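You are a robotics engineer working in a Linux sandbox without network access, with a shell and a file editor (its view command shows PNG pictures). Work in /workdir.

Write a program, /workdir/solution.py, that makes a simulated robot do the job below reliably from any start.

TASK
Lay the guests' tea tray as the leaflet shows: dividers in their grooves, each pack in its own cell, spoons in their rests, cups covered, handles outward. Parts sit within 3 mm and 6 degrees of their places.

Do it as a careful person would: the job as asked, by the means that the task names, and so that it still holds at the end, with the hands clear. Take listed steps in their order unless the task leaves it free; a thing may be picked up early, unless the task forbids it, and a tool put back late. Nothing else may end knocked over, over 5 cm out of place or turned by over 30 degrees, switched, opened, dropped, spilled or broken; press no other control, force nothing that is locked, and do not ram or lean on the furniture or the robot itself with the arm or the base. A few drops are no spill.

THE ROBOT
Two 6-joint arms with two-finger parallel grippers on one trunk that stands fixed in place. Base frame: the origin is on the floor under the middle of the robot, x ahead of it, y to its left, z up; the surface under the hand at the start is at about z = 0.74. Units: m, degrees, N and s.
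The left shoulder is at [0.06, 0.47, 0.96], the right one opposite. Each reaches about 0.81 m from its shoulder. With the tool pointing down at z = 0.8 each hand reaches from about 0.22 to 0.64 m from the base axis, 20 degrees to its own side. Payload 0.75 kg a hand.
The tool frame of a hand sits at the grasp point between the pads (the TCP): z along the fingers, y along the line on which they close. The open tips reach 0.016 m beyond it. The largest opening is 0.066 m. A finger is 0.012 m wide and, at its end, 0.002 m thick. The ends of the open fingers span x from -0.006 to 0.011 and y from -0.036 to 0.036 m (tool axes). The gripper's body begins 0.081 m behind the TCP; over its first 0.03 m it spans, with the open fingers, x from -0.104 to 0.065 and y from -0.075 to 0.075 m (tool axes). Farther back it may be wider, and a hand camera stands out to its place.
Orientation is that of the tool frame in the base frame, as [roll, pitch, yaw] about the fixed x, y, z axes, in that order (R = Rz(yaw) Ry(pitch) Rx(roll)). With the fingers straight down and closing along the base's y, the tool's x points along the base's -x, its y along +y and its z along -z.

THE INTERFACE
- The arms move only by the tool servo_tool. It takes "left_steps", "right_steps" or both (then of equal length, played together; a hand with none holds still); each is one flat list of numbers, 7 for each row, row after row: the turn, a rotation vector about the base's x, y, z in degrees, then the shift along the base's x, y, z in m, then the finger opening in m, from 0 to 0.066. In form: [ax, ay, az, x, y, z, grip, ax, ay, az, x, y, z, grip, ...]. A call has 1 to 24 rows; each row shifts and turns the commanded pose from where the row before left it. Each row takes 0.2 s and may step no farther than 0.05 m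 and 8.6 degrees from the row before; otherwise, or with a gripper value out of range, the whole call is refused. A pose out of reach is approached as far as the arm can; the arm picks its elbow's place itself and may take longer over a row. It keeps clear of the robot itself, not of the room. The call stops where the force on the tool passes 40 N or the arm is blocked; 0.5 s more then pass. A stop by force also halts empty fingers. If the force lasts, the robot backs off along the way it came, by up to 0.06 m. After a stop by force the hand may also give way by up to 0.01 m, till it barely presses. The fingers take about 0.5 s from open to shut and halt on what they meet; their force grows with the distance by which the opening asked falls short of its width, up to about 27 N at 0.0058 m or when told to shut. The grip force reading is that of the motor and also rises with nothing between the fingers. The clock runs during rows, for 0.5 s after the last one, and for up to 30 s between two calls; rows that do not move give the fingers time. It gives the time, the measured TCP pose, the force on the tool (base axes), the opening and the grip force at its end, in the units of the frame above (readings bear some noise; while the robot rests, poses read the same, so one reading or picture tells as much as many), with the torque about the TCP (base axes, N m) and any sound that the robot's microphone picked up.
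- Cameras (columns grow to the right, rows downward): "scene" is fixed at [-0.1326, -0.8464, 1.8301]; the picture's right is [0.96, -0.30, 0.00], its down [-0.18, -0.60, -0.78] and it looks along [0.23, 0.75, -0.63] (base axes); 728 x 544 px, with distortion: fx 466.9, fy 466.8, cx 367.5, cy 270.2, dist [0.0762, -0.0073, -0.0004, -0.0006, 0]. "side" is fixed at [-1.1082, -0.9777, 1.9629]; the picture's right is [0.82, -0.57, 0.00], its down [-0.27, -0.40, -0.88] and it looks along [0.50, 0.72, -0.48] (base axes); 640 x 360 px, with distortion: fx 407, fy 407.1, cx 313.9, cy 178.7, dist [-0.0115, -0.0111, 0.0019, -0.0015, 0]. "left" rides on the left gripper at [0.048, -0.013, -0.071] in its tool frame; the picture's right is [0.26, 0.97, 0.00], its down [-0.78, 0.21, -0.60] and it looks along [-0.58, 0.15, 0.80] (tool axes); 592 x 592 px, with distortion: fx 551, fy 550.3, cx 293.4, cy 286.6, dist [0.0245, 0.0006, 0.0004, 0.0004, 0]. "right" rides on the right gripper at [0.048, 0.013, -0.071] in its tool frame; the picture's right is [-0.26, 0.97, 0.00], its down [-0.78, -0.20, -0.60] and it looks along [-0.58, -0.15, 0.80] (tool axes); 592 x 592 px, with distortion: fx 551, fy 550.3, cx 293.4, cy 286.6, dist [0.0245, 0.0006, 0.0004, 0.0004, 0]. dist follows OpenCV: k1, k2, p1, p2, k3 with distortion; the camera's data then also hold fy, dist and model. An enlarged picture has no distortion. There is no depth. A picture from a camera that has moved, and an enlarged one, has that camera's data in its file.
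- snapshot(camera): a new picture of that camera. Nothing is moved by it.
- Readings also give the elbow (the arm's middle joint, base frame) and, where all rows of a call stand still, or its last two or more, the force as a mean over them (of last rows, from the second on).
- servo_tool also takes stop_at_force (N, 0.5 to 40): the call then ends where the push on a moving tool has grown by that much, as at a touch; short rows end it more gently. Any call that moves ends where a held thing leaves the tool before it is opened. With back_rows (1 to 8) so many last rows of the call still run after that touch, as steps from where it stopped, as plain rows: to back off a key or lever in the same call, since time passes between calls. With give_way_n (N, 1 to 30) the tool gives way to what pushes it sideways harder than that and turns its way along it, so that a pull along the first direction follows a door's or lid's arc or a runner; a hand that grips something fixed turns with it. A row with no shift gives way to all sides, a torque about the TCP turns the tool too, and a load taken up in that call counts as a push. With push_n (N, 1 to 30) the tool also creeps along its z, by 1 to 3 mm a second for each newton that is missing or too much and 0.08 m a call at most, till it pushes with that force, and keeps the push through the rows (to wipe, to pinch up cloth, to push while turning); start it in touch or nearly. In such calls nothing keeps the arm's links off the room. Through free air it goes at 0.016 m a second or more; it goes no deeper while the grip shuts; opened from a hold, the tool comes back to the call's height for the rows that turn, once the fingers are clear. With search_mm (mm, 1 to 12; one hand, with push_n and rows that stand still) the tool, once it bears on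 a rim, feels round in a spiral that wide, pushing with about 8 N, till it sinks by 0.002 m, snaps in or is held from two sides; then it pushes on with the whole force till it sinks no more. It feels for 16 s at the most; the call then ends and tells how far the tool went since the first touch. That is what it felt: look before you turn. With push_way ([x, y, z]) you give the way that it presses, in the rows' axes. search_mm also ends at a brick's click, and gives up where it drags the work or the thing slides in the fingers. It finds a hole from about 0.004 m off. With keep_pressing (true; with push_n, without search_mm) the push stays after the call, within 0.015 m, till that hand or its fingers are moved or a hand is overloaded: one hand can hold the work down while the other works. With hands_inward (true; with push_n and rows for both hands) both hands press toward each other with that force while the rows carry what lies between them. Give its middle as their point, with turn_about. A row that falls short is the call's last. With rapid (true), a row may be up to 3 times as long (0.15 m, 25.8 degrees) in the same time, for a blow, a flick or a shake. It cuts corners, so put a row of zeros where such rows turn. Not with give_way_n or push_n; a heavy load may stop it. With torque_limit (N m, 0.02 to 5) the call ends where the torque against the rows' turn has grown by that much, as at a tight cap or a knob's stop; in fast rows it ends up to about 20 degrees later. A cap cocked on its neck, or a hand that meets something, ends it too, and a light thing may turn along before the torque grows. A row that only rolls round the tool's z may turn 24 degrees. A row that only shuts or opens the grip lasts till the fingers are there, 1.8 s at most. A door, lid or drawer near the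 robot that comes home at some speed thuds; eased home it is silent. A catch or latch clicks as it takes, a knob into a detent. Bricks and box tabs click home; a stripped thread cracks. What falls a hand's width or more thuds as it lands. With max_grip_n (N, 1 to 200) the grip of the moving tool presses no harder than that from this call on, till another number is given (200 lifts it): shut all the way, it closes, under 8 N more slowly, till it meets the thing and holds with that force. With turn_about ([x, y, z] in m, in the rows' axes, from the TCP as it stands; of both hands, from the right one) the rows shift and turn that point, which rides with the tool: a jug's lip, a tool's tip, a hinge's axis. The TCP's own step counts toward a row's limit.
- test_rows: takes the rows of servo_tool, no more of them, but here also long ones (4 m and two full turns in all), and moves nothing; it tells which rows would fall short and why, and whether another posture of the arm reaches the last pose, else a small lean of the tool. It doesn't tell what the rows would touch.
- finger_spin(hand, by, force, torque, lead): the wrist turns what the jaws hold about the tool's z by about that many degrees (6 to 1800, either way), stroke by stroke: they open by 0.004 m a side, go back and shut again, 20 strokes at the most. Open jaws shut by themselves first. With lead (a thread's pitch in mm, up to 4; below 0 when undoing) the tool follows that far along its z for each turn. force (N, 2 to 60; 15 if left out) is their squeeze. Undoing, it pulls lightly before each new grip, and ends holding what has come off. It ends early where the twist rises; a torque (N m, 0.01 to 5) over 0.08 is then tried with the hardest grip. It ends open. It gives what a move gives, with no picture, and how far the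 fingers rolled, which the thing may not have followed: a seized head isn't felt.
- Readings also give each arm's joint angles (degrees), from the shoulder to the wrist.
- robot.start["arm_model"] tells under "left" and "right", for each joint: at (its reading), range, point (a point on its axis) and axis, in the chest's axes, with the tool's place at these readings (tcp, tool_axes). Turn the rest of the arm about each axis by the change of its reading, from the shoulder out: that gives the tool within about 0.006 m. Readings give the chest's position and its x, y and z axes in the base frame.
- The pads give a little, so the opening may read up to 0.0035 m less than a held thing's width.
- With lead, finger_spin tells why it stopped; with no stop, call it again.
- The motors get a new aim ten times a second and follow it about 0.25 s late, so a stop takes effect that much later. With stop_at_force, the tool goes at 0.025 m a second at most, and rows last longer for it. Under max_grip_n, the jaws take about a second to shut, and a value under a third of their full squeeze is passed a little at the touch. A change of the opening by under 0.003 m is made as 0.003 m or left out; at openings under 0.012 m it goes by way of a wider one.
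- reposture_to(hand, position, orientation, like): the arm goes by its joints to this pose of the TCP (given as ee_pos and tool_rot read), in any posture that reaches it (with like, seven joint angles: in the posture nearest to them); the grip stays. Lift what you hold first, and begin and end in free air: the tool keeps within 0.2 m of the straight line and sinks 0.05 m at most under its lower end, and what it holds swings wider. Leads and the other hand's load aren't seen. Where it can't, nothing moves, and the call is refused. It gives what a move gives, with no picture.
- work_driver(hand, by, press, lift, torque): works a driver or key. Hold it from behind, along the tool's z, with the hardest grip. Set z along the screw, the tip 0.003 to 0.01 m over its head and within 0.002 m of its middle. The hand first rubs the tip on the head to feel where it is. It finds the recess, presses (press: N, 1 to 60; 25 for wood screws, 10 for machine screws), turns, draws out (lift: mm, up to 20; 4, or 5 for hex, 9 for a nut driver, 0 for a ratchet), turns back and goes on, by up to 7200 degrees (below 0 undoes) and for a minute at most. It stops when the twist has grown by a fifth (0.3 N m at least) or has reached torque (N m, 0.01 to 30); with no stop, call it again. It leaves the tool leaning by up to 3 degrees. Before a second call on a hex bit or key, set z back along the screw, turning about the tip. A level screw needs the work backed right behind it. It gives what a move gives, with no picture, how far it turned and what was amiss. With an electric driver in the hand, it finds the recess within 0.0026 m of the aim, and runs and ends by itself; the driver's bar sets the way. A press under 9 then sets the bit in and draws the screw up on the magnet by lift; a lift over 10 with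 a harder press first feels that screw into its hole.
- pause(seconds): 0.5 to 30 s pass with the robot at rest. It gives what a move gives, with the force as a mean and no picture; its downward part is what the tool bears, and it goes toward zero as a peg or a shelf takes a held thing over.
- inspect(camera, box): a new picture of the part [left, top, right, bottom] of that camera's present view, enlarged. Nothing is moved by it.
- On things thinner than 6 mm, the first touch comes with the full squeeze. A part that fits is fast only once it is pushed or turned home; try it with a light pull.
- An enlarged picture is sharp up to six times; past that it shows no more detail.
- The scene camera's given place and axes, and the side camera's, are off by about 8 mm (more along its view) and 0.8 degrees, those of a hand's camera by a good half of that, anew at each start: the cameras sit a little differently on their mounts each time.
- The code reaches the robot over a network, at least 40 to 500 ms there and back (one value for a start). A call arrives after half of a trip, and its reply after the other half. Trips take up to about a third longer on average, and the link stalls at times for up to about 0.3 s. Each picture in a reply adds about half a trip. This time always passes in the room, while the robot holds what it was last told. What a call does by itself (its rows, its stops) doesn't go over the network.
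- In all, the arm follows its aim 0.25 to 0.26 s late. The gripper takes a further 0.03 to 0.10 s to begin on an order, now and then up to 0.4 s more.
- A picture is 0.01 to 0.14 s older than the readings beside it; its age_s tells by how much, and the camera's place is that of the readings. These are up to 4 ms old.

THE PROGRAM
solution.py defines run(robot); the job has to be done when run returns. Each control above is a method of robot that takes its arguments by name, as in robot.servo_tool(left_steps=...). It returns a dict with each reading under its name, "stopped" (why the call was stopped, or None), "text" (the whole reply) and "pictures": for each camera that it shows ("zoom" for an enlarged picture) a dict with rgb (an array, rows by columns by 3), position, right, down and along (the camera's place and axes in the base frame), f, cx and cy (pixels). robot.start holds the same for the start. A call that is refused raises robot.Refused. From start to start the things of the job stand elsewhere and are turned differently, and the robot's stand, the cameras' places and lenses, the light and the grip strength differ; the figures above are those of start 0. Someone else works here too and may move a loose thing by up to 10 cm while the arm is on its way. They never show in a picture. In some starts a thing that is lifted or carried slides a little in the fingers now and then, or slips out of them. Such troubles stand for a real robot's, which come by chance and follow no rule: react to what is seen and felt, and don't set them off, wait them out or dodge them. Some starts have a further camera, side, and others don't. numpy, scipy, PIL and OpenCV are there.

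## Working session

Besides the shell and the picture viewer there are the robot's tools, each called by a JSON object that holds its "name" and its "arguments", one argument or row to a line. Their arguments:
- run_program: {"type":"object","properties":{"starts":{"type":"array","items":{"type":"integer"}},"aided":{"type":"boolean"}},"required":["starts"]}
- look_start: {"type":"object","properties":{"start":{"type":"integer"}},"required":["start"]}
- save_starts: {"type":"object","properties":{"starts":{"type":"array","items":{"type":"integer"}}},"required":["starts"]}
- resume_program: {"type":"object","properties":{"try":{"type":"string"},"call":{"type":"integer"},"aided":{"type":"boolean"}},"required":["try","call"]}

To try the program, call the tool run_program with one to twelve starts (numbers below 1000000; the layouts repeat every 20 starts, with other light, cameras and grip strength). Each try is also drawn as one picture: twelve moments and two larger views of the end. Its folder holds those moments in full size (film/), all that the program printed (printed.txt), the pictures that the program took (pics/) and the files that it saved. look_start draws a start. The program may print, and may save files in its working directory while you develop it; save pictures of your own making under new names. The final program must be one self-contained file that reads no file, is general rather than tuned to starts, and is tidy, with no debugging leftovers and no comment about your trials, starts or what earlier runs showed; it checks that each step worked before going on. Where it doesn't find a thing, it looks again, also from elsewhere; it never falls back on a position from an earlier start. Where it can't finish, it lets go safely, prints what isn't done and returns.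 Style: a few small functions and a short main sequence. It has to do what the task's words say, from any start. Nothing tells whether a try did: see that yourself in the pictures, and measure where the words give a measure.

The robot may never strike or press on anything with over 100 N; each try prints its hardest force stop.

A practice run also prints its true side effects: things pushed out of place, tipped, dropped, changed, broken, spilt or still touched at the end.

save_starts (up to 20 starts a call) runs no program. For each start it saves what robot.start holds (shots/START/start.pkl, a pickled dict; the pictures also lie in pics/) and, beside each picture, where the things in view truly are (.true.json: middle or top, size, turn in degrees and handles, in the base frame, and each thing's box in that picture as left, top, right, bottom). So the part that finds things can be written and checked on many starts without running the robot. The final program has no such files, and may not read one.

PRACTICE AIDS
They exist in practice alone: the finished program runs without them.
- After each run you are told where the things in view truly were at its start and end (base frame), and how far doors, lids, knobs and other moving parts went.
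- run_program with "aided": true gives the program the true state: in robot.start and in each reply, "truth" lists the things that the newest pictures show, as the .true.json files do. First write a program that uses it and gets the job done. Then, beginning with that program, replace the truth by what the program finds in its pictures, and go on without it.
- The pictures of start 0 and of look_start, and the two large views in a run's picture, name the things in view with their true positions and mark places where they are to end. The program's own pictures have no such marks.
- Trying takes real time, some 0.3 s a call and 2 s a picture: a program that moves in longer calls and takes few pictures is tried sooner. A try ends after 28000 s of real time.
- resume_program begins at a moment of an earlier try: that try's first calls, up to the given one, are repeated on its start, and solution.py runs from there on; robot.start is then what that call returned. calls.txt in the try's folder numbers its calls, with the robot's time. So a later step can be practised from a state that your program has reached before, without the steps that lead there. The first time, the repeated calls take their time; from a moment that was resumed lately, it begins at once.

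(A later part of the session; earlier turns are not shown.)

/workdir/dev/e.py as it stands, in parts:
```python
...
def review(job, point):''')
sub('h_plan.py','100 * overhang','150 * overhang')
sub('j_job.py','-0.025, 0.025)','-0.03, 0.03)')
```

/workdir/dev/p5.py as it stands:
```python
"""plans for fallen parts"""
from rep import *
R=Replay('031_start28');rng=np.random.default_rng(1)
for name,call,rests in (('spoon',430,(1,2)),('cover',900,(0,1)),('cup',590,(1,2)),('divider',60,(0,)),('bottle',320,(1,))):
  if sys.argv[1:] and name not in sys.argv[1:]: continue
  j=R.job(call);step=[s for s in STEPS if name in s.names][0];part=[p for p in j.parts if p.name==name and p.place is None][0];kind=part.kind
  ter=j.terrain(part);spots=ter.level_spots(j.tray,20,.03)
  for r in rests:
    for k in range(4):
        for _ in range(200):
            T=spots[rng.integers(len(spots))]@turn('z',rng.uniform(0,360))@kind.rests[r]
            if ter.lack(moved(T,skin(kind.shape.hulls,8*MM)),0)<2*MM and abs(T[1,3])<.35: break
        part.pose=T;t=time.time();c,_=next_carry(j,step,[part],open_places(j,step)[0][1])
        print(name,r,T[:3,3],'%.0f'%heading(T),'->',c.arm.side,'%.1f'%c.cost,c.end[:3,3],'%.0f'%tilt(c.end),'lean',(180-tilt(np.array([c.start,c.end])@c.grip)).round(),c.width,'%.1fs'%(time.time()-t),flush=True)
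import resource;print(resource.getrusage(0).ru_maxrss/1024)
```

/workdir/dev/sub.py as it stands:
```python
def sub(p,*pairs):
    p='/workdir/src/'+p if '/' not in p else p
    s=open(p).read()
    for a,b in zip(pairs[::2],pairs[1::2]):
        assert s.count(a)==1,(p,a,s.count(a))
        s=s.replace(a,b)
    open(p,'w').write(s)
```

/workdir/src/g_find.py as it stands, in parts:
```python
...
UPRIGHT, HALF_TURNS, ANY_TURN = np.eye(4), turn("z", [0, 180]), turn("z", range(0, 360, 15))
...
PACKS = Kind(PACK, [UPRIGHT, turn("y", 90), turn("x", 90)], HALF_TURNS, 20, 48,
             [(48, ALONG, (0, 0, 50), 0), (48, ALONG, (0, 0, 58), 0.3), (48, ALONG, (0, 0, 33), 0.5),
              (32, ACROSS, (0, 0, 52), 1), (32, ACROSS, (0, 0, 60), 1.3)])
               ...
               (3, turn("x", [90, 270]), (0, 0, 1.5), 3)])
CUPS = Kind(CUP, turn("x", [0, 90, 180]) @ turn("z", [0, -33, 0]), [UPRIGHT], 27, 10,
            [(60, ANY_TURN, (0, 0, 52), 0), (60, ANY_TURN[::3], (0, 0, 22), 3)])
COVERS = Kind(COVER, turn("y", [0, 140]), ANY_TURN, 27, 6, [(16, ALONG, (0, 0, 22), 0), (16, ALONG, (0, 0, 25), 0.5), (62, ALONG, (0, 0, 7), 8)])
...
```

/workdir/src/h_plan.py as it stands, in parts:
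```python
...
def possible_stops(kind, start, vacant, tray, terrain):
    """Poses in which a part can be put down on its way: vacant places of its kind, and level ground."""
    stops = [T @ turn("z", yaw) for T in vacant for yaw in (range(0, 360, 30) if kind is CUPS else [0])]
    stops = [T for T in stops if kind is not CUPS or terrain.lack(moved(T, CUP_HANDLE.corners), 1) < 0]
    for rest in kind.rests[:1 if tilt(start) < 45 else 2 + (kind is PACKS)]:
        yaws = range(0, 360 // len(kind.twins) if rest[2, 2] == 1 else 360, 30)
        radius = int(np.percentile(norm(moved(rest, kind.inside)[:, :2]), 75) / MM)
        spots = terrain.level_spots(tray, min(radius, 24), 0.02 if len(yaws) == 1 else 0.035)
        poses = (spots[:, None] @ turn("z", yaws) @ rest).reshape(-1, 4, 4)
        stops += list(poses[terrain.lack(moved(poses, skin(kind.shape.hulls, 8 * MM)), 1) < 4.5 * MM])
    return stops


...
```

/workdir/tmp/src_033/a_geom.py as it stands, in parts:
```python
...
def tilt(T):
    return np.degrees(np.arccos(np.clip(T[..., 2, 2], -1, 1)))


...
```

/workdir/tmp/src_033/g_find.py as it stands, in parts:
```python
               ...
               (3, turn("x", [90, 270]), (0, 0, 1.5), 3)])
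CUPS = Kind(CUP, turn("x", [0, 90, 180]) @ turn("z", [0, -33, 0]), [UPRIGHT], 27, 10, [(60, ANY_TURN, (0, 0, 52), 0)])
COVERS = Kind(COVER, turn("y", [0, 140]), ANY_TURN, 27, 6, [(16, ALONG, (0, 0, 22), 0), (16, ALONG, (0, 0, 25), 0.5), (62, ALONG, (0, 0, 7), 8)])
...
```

```bash
cd /workdir/dev && python - <<'E'
from sub import sub
sub('g_find.py','[UPRIGHT], 27, 10,\n            [(60, ANY_TURN, (0, 0, 52), 0), (60, ANY_TURN[::3], (0, 0, 22), 3)])','[UPRIGHT], 27, 10, [(60, ANY_TURN, (0, 0, 52), 0)])')
sub('h_plan.py','''    for rest in kind.rests[:1 if tilt(start) < 45 else 2 + (kind is PACKS)]:
''','''    for rest in kind.rests[:1 if tilt(start) < 45 else 2 + (kind is PACKS or kind is CUPS and tilt(start) > 135)]:
''')
E
cd .. && ./build.sh dev/debug.py && cd dev && timeout 550 python p5.py cup
```

```text
cup 1 [ 0.501 -0.157  0.778] -18 -> right 5.4 [0.354 0.134 0.75 ] 0 lean [42. 48.] 60 0.4s
cup 1 [0.552 0.024 0.77 ] 52 -> right 17.3 [ 0.379 -0.385  0.778] 90 lean [43. 43.] 60 0.7s
cup 1 [ 0.547 -0.294  0.778] 112 -> right 9.7 [ 0.379 -0.385  0.778] 90 lean [7. 7.] 60 0.7s
cup 1 [ 0.61  -0.273  0.778] -76 -> right 6.8 [0.354 0.134 0.75 ] 0 lean [43. 48.] 60 0.7s
cup 2 [ 0.413 -0.101  0.826] 48 -> right 16.3 [ 0.379 -0.327  0.778] 90 lean [52. 40.] 60 1.1s
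cup 2 [0.578 0.004 0.806] -136 -> left inf [0.35  0.271 0.814] 180 lean [4. 4.] 60 0.9s
cup 2 [0.344 0.265 0.814] -89 -> left 19.1 [0.578 0.46  0.814] 180 lean [4. 4.] 60 1.4s
cup 2 [ 0.353 -0.32   0.814] -44 -> right 18.9 [ 0.395 -0.356  0.814] 180 lean [4. 4.] 60 1.6s
188.859375
```

```bash
cd /workdir/dev && python - <<'E'
from sub import sub
sub('g_find.py','[UPRIGHT], 27, 10, [(60, ANY_TURN, (0, 0, 52), 0)])','[UPRIGHT], 27, 10,\n            [(60, ANY_TURN, (0, 0, 52), 0), (60, ANY_TURN[::2], (0, 0, 22), 4)])')
E
cd .. && ./build.sh dev/debug.py && cd dev && timeout 550 python p5.py cup
```

```text
cup 1 [ 0.501 -0.157  0.778] -18 -> right 5.4 [0.354 0.134 0.75 ] 0 lean [42. 48.] 60 0.6s
cup 1 [0.552 0.024 0.77 ] 52 -> right 17.3 [ 0.379 -0.385  0.778] 90 lean [43. 43.] 60 0.9s
cup 1 [ 0.547 -0.294  0.778] 112 -> right 9.7 [ 0.379 -0.385  0.778] 90 lean [7. 7.] 60 0.8s
cup 1 [ 0.61  -0.273  0.778] -76 -> right 6.8 [0.354 0.134 0.75 ] 0 lean [43. 48.] 60 0.8s
cup 2 [ 0.413 -0.101  0.826] 48 -> right 16.3 [ 0.379 -0.327  0.778] 90 lean [52. 40.] 60 1.3s
cup 2 [0.578 0.004 0.806] -136 -> left inf [0.35  0.271 0.814] 180 lean [4. 4.] 60 1.0s
cup 2 [0.344 0.265 0.814] -89 -> left 19.1 [0.578 0.46  0.814] 180 lean [4. 4.] 60 2.0s
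cup 2 [ 0.353 -0.32   0.814] -44 -> right 18.9 [ 0.395 -0.356  0.814] 180 lean [4. 4.] 60 2.0s
192.92578125
```

```bash
cd /workdir/dev && python - <<'E'
from sub import sub
sub('g_find.py','[UPRIGHT], 27, 10,\n            [(60, ANY_TURN, (0, 0, 52), 0), (60, ANY_TURN[::2], (0, 0, 22), 4)])','[UPRIGHT], 27, 10, [(60, ANY_TURN, (0, 0, 52), 0)])')
E
cd .. && cat > final.sh <<'E'
#!/bin/bash
# final.sh : src without the #D lines -> solution.py
cd /workdir && cat src/[a-z]_*.py | grep -v '#D$' > solution.py && python -m py_compile solution.py
E
chmod +x final.sh && ./final.sh && wc solution.py && awk 'length>130' solution.py | wc -l && awk 'length>140' solution.py | wc -l; python -m pyflakes solution.py; which black ruff flake8 pylint; grep -n 'length' /dev/null; for f in src/*.py; do awk -v f=$f 'length>130 && !/#D$/ {print f":"NR": "length}' $f; done | wc -l
```

```text
 1756 11770 88707 solution.py
19
8
19
python3.13: No module named pyflakes
which: no black in (/usr/local/sbin:/usr/local/bin:/usr/sbin:/usr/bin:/sbin:/bin)
which: no ruff in (/usr/local/sbin:/usr/local/bin:/usr/sbin:/usr/bin:/sbin:/bin)
which: no flake8 in (/usr/local/sbin:/usr/local/bin:/usr/sbin:/usr/bin:/sbin:/bin)
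which: no pylint in (/usr/local/sbin:/usr/local/bin:/usr/sbin:/usr/bin:/sbin:/bin)
```

```bash
cd /workdir && python - <<'E'
import glob,ast
for f in sorted(glob.glob('src/*.py')):
    for i,l in enumerate(open(f).read().splitlines(),1):
        if len(l)>130 and not l.endswith('#D'): print(f[4],i,len(l),l.strip()[:60])
src=open('solution.py').read();t=ast.parse(src)
print(len(src),src.count('\n'))
# unused locals / globals
names=[n.id for n in ast.walk(t) if isinstance(n,ast.Name) and isinstance(n.ctx,ast.Load)]+[n.attr for n in ast.walk(t) if isinstance(n,ast.Attribute) and isinstance(n.ctx,ast.Load)]
for n in ast.walk(t):
    if isinstance(n,(ast.FunctionDef,ast.ClassDef)) and n.name not in names: print('unused def',n.name)
    if isinstance(n,ast.FunctionDef):
        st={m.id for m in ast.walk(n) if isinstance(m,ast.Name) and isinstance(m.ctx,ast.Store)}|{a.arg for a in n.args.args}|{h.name for h in ast.walk(n) if isinstance(h,ast.ExceptHandler) and h.name}
        ld={m.id for m in ast.walk(n) if isinstance(m,ast.Name) and isinstance(m.ctx,ast.Load)}
        if st-ld-{'_','self'}: print(n.name,st-ld-{'_','self'})
for n in t.body:
    if isinstance(n,ast.Assign):
        for m in ast.walk(n):
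            if isinstance(m,ast.Name) and isinstance(m.ctx,ast.Store) and m.id not in names: print('unused global',m.id)
for n in ast.walk(t):
    if isinstance(n,ast.Attribute) and isinstance(n.ctx,ast.Store) and n.attr not in names: print('unused attr',n.attr)
print(sum(isinstance(n,ast.FunctionDef) for n in ast.walk(t)))
E
grep -n "note(\|keep(\|dp(" solution.py
```

```text
d 37 135 read = pose(Rotation.from_euler("xyz", reply[self.side + "_t
d 85 150 self.take(self.robot.reposture_to(hand=self.side, position=p
d 184 132 return list(forward(side, way(np.interp(np.r_[0, speeds.cums
e 25 133 worth = lens.shows(lens.project(moved(lens.pose @ inv(camera
f 103 142 return [(shape, shift(dx / 100, dy / 100) @ T @ turn("z", ya
g 36 145 COVERS = Kind(COVER, turn("y", [0, 140]), ANY_TURN, 27, 6, [
g 67 132 taken = any(shape.depth(moved(inv(T), spot + np.outer((0.01,
g 110 152 hidden = any(shape.hides(moved(inv(at), points[::6, ::6].res
g 159 144 rims, edges = kind.shape.edges[kind.shape.edges[:, 12] > 0, 
g 169 132 soft, odds, throws = gaussian_filter(edges, 1.2), np.float64
h 224 139 risks = tools[:, 2, 3] + 2 * (0.32 - tools[:, 0, 3]).clip(0)
h 259 131 for side, flip, lean, z in itertools.product((0, 90, 180, 27
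h 261 133 at_start = [reach_cost(arm, tray @ rim) for arm in arms] + t
i 48 140 return [(shape, T, -0.4 * MM) for shape, T in self.fixtures 
i 144 142 if score > enough and all(shape.depth(moved(inv(other) @ T, 
i 163 151 rough = find_slab(views, shape, old[1, 3] + np.array([-0.12,
j 59 131 others = [(fingers(round(arm.width / MM)), arm.tool, MM), (P
j 227 132 others = [other.pose for other in job.parts if other is not 
j 228 151 vacant = [T for T in (job.tray @ place for _, place in open_
88707 1756
calibrate_camera {'score'}
review {'shape'}
carry_over {'trouble'}
unused def run
unused attr force
166
```

```bash
cd /workdir && cp -r src tmp/src_pre_tidy && python - <<'E'
import glob
for f in sorted(glob.glob('src/*.py')):
    for i,l in enumerate(open(f).read().splitlines(),1):
        if len(l)>120 and not l.endswith('#D'): print(f[4],i,l)
E
```

```text
b 102                    block(-156, 4, 76 + 29 * s, 76 + 33 * s, 20, 50, 5), block(-76 + 74 * s, -76 + 80 * s, 47, 105, 20, 50, 5)]
b 110     blade = [(x, y, 15) for x in (-0.3, 9.5) for y in (-0.2, 1.6)] + [(x, y, -35) for x in (-18.7, 19.2) for y in (5, 24.3)]
b 113     return (rows[rows[:, 2] > -0.026], corners), (rows[:0], np.array([(x, s * (y + gap / 2), z) for x, y, z in bulge]) * MM)
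b 130 BOTTLE = Shape(lathe((0, 0), (26.1, 0), (26.1, 100), (14, 126), (0, 126)), lathe((0, 128), (15, 128), (15, 142), (0, 142)),
c 63         for hull in (cv2.convexHull(np.int32(self.project(moved(T, hull)))) for shape, T in parts for hull in shape.hulls):
c 128                 rows.append(np.c_[view.sensitivity(T, points, normals), np.array(view.nearest_edges(pixels, normals, reach)).T])
d 37         read = pose(Rotation.from_euler("xyz", reply[self.side + "_tool_rot"], degrees=True).as_matrix(), reply[self.side + "_ee_pos"])
d 85             self.take(self.robot.reposture_to(hand=self.side, position=position.tolist(), orientation=rot.tolist(), like=np.insert(q, 2, 0).tolist()))
d 90         """The row that takes the commanded pose toward T, rounded so that the wrist keeps its place; and whether it arrives."""
d 127             self.learn((0.3, 0.8, 0.6, 0.2, 0.2, 0.2) * (abs(steps[-1]) > PLAY) * np.clip(way[-1] - self.angles, -1.5, 1.5))
d 141         """The turns of waist, shoulder and elbow that take a point of the tool to a target, and the way each makes up."""
d 184     return list(forward(side, way(np.interp(np.r_[0, speeds.cumsum()] / speeds.sum() * length[-1], length, np.linspace(0, 1, 70)))))
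e 25     worth = lens.shows(lens.project(moved(lens.pose @ inv(cameras), points))) * unit(rays)[..., 2] * np.minimum(1, near / norm(rays))
e 49         samples = [(norm(moved(at, view.outline(shape, at, others + things[:k] + things[k + 1:])[0]) - spot) < 0.08).sum()
f 83     found = [(TRAY, max(T, T @ turn("z", 180), key=lambda T: sum(fit(TRAY, T, [view], *STAGES[0])[1] for view in views)))]
f 90     """Fits the fixtures in each view, then the arms' errors and the fixtures' poses to all these fits. Gives the misfit too."""
f 103         return [(shape, shift(dx / 100, dy / 100) @ T @ turn("z", yaw)) for (shape, T), (dx, dy, yaw) in zip(fixtures, x[36:].reshape(-1, 3))]
f 115         x = x - np.linalg.solve(np.einsum("nij,nik->jk", weighted, J) + prior, np.einsum("nij,ni->j", weighted, r) + prior @ x)
g 30 BOTTLES = Kind(BOTTLE, turn("y", [0, 90]), ANY_TURN, 27, 10, [(52.2, ALONG, (0, 0, 85), 0), (30, ALONG, (0, 0, 135), 2)])
g 31 MILKS = Kind(MILK, turn("y", [0, 80, 180]), ANY_TURN, 14, 10, [(34.5, ALONG, (0, 0, 19), 0), (34.5, ALONG, (0, 0, 23), 0.4)])
g 36 COVERS = Kind(COVER, turn("y", [0, 140]), ANY_TURN, 27, 6, [(16, ALONG, (0, 0, 22), 0), (16, ALONG, (0, 0, 25), 0.5), (62, ALONG, (0, 0, 7), 8)])
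g 67         taken = any(shape.depth(moved(inv(T), spot + np.outer((0.01, 0.025), (0, 0, 1)))).max() > -4 * MM for shape, T, _ in others)
g 110             hidden = any(shape.hides(moved(inv(at), points[::6, ::6].reshape(-1, 3)), moved(inv(at), eye[None])[0], 0).any() for shape, at, _ in others)
g 159         rims, edges = kind.shape.edges[kind.shape.edges[:, 12] > 0, :3], np.float32(free * np.dstack([strange_edges(views, p) for p in layers]))
g 165         at = probes @ np.float32(Rotation.from_quat(x[:, :4]).as_matrix()).swapaxes(1, 2) + np.float32(x[:, None, 4:] + 0.5)
g 169     soft, odds, throws = gaussian_filter(edges, 1.2), np.float64(edges ** 2 * (gaussian_filter(tint, 2) + 0.05)).ravel() + 1e-12, []
g 172         x = np.c_[R.as_quat(), np.transpose(np.unravel_index(anchors, edges.shape)) - R.apply(rng.choice(probes[:48], len(R)))]
g 186         poses.append(pose(Rotation.from_quat(top[:4]).as_matrix(), layers[0][0, 0] + step * top[4:]) @ shift(*-kind.middle))
g 193     turns = [*turn("y", range(0, 360, 30)), *turn("z", 180) @ turn("y", range(0, 360, 30)), turn("x", 90), turn("z", 90)]
g 195     return max((fit(kind.shape, T, views, (8, 5, 3, 2, 1, 1), spread(8, 4), others) for T in poses), key=lambda f: f[1])[0]
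h 59     return np.clip((points[..., :2] - np.array(AREA)[:, 0]) / MM, 0, np.ptp(AREA, axis=1) / MM - 2).round().astype(np.int32)
h 81     return np.float32(TABLE + np.where(x <= front + 0.015 * other, BEYOND_EDGE, other * np.interp(x, (0.7, 0.8), (0.022, 0.12))))
h 183         rows += [(T @ shift(y=-radius, z=2 * MM) @ turn("x", angle) @ shift(y=radius) @ inv(T), np.inf, 8) for T in yaws]
h 203                 costs[a, s][usable] += terrain.crowding((poses[s, :, :, None] @ grip.tool)[usable], hand(opening(width)))
h 224         risks = tools[:, 2, 3] + 2 * (0.32 - tools[:, 0, 3]).clip(0) + 20 * (0.06 - body_gap(tools)).clip(0) + 0.1 * (2 - slack(q)).clip(0)
h 236         tools = np.array(step.places)[:, None, None] @ step.kind.twins[:, None] @ grips(step.kind).tool[grips(step.kind).cost < 2]
h 258     rim = np.array([turn("z", side) @ shift(along, -(0.167 if side % 180 else 0.117), z) @ turn("z", flip) @ turn("y", 180 + lean)
h 259                     for side, flip, lean, z in itertools.product((0, 90, 180, 270), (0, 180), range(-40, 41, 10), (0.0285, 0.0295))
h 260                     for along in np.arange(-0.15, 0.151, 0.01) if abs(along) < 0.101 or side % 180 == 0]) @ shift(*-PINCH)
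h 261     at_start = [reach_cost(arm, tray @ rim) for arm in arms] + terrain.crowding(tray @ rim, hand(17)) + 500 * (rim[:, 2, 3] - 0.0365)
h 267         plans.append((tray_costs(arms, [shift(*pull) @ tray])[0] + price + max(costs.min() - 3, 0) / 3, (pull, arms[a], rim[k])))
i 34         self.ground, self.drawn_to = np.full(np.round(np.ptp(AREA, axis=1) / MM).astype(int), np.float32(TABLE)), np.eye(4)
i 48         return [(shape, T, -0.4 * MM) for shape, T in self.fixtures + self.standing(but) if norm(T[:2, 3] - point[:2]) < shape.radius + 0.1]
i 121             T, score, _ = fit(kind.shape, T, best_views(views, T[:3, 3], 8), (6, 4, 2, 1, 1), spread(2, 3), job.around(T[:3, 3]))
i 126     """Scored poses of a part that may lie in any way, the best first. Wood among wood, and what is mostly hidden, count less."""
i 132     for T, _, _ in sorted(fits, key=lambda f: -f[1] * strange_edges(views, moved(f[0], kind.shape.edges[:, :3])).mean())[:3]:
i 144             if score > enough and all(shape.depth(moved(inv(other) @ T, part.kind.inside)).max() < 3 * MM for shape, other in job.standing()):
i 163     rough = find_slab(views, shape, old[1, 3] + np.array([-0.12, 0.12]), heading(old) + np.arange(-30, 31, 2), job.fixtures[:k] + job.fixtures[k + 1:])
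i 164     fits = [fit(shape, T, views, (12, 8, 5, 3, 2, 1, 1), spread((0.01, 0.01, 4), (10, 10, 0.05)), others) for T in (old, rough)]
i 187     return part.place is not None and any(place is not None and norm((place - part.place)[:2, 3]) < 0.02 for place in later)
i 199         if part.pose is not None and ((low < part.pose[:2, 3]) & (part.pose[:2, 3] < high)).all() and not enclosed(job, part):
i 214     T, score, _ = fit(shape, part.pose, views, reaches, spread(1, np.where(abs(part.pose[2, :3]) > 0.9, rise, 2)), others)
j 59         others = [(fingers(round(arm.width / MM)), arm.tool, MM), (PALM, arm.tool, 0), *[(*thing, MM) for thing in job.standing()]]
j 62         tray, score, _ = fit_about(TRAY, job.tray, [view], (18, 12, 7, 4, 2, 2), spread(0.15, 3), [*others, (shape, T, 4 * MM)])
j 131     in_tray = any(norm((job.tray @ place - end)[:3, 3]) < 5 * MM for step in STEPS if step.kind is kind for place in step.places)
j 173     T, score, _ = fit(TRAY, job.tray, [arm.look()], (8, 4, 2, 1, 1), spread(0.2, 1.5), [(*thing, MM) for thing in job.standing()])
j 188                 arm.follow([arm.solve(shift(*np.linspace(pull - lag, pull + lead, 4)[1:].T) @ start)], 0.25, touching=True)
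j 213     tasks = [(name, place) for name, place in zip(step.names, step.places) if not any(place is other for other in filled)
j 227             others = [other.pose for other in job.parts if other is not part and other.kind is step.kind and other.pose is not None]
j 228             vacant = [T for T in (job.tray @ place for _, place in open_places(job, step)) if all(norm((T - other)[:2, 3]) > 0.03 for other in others)]
```

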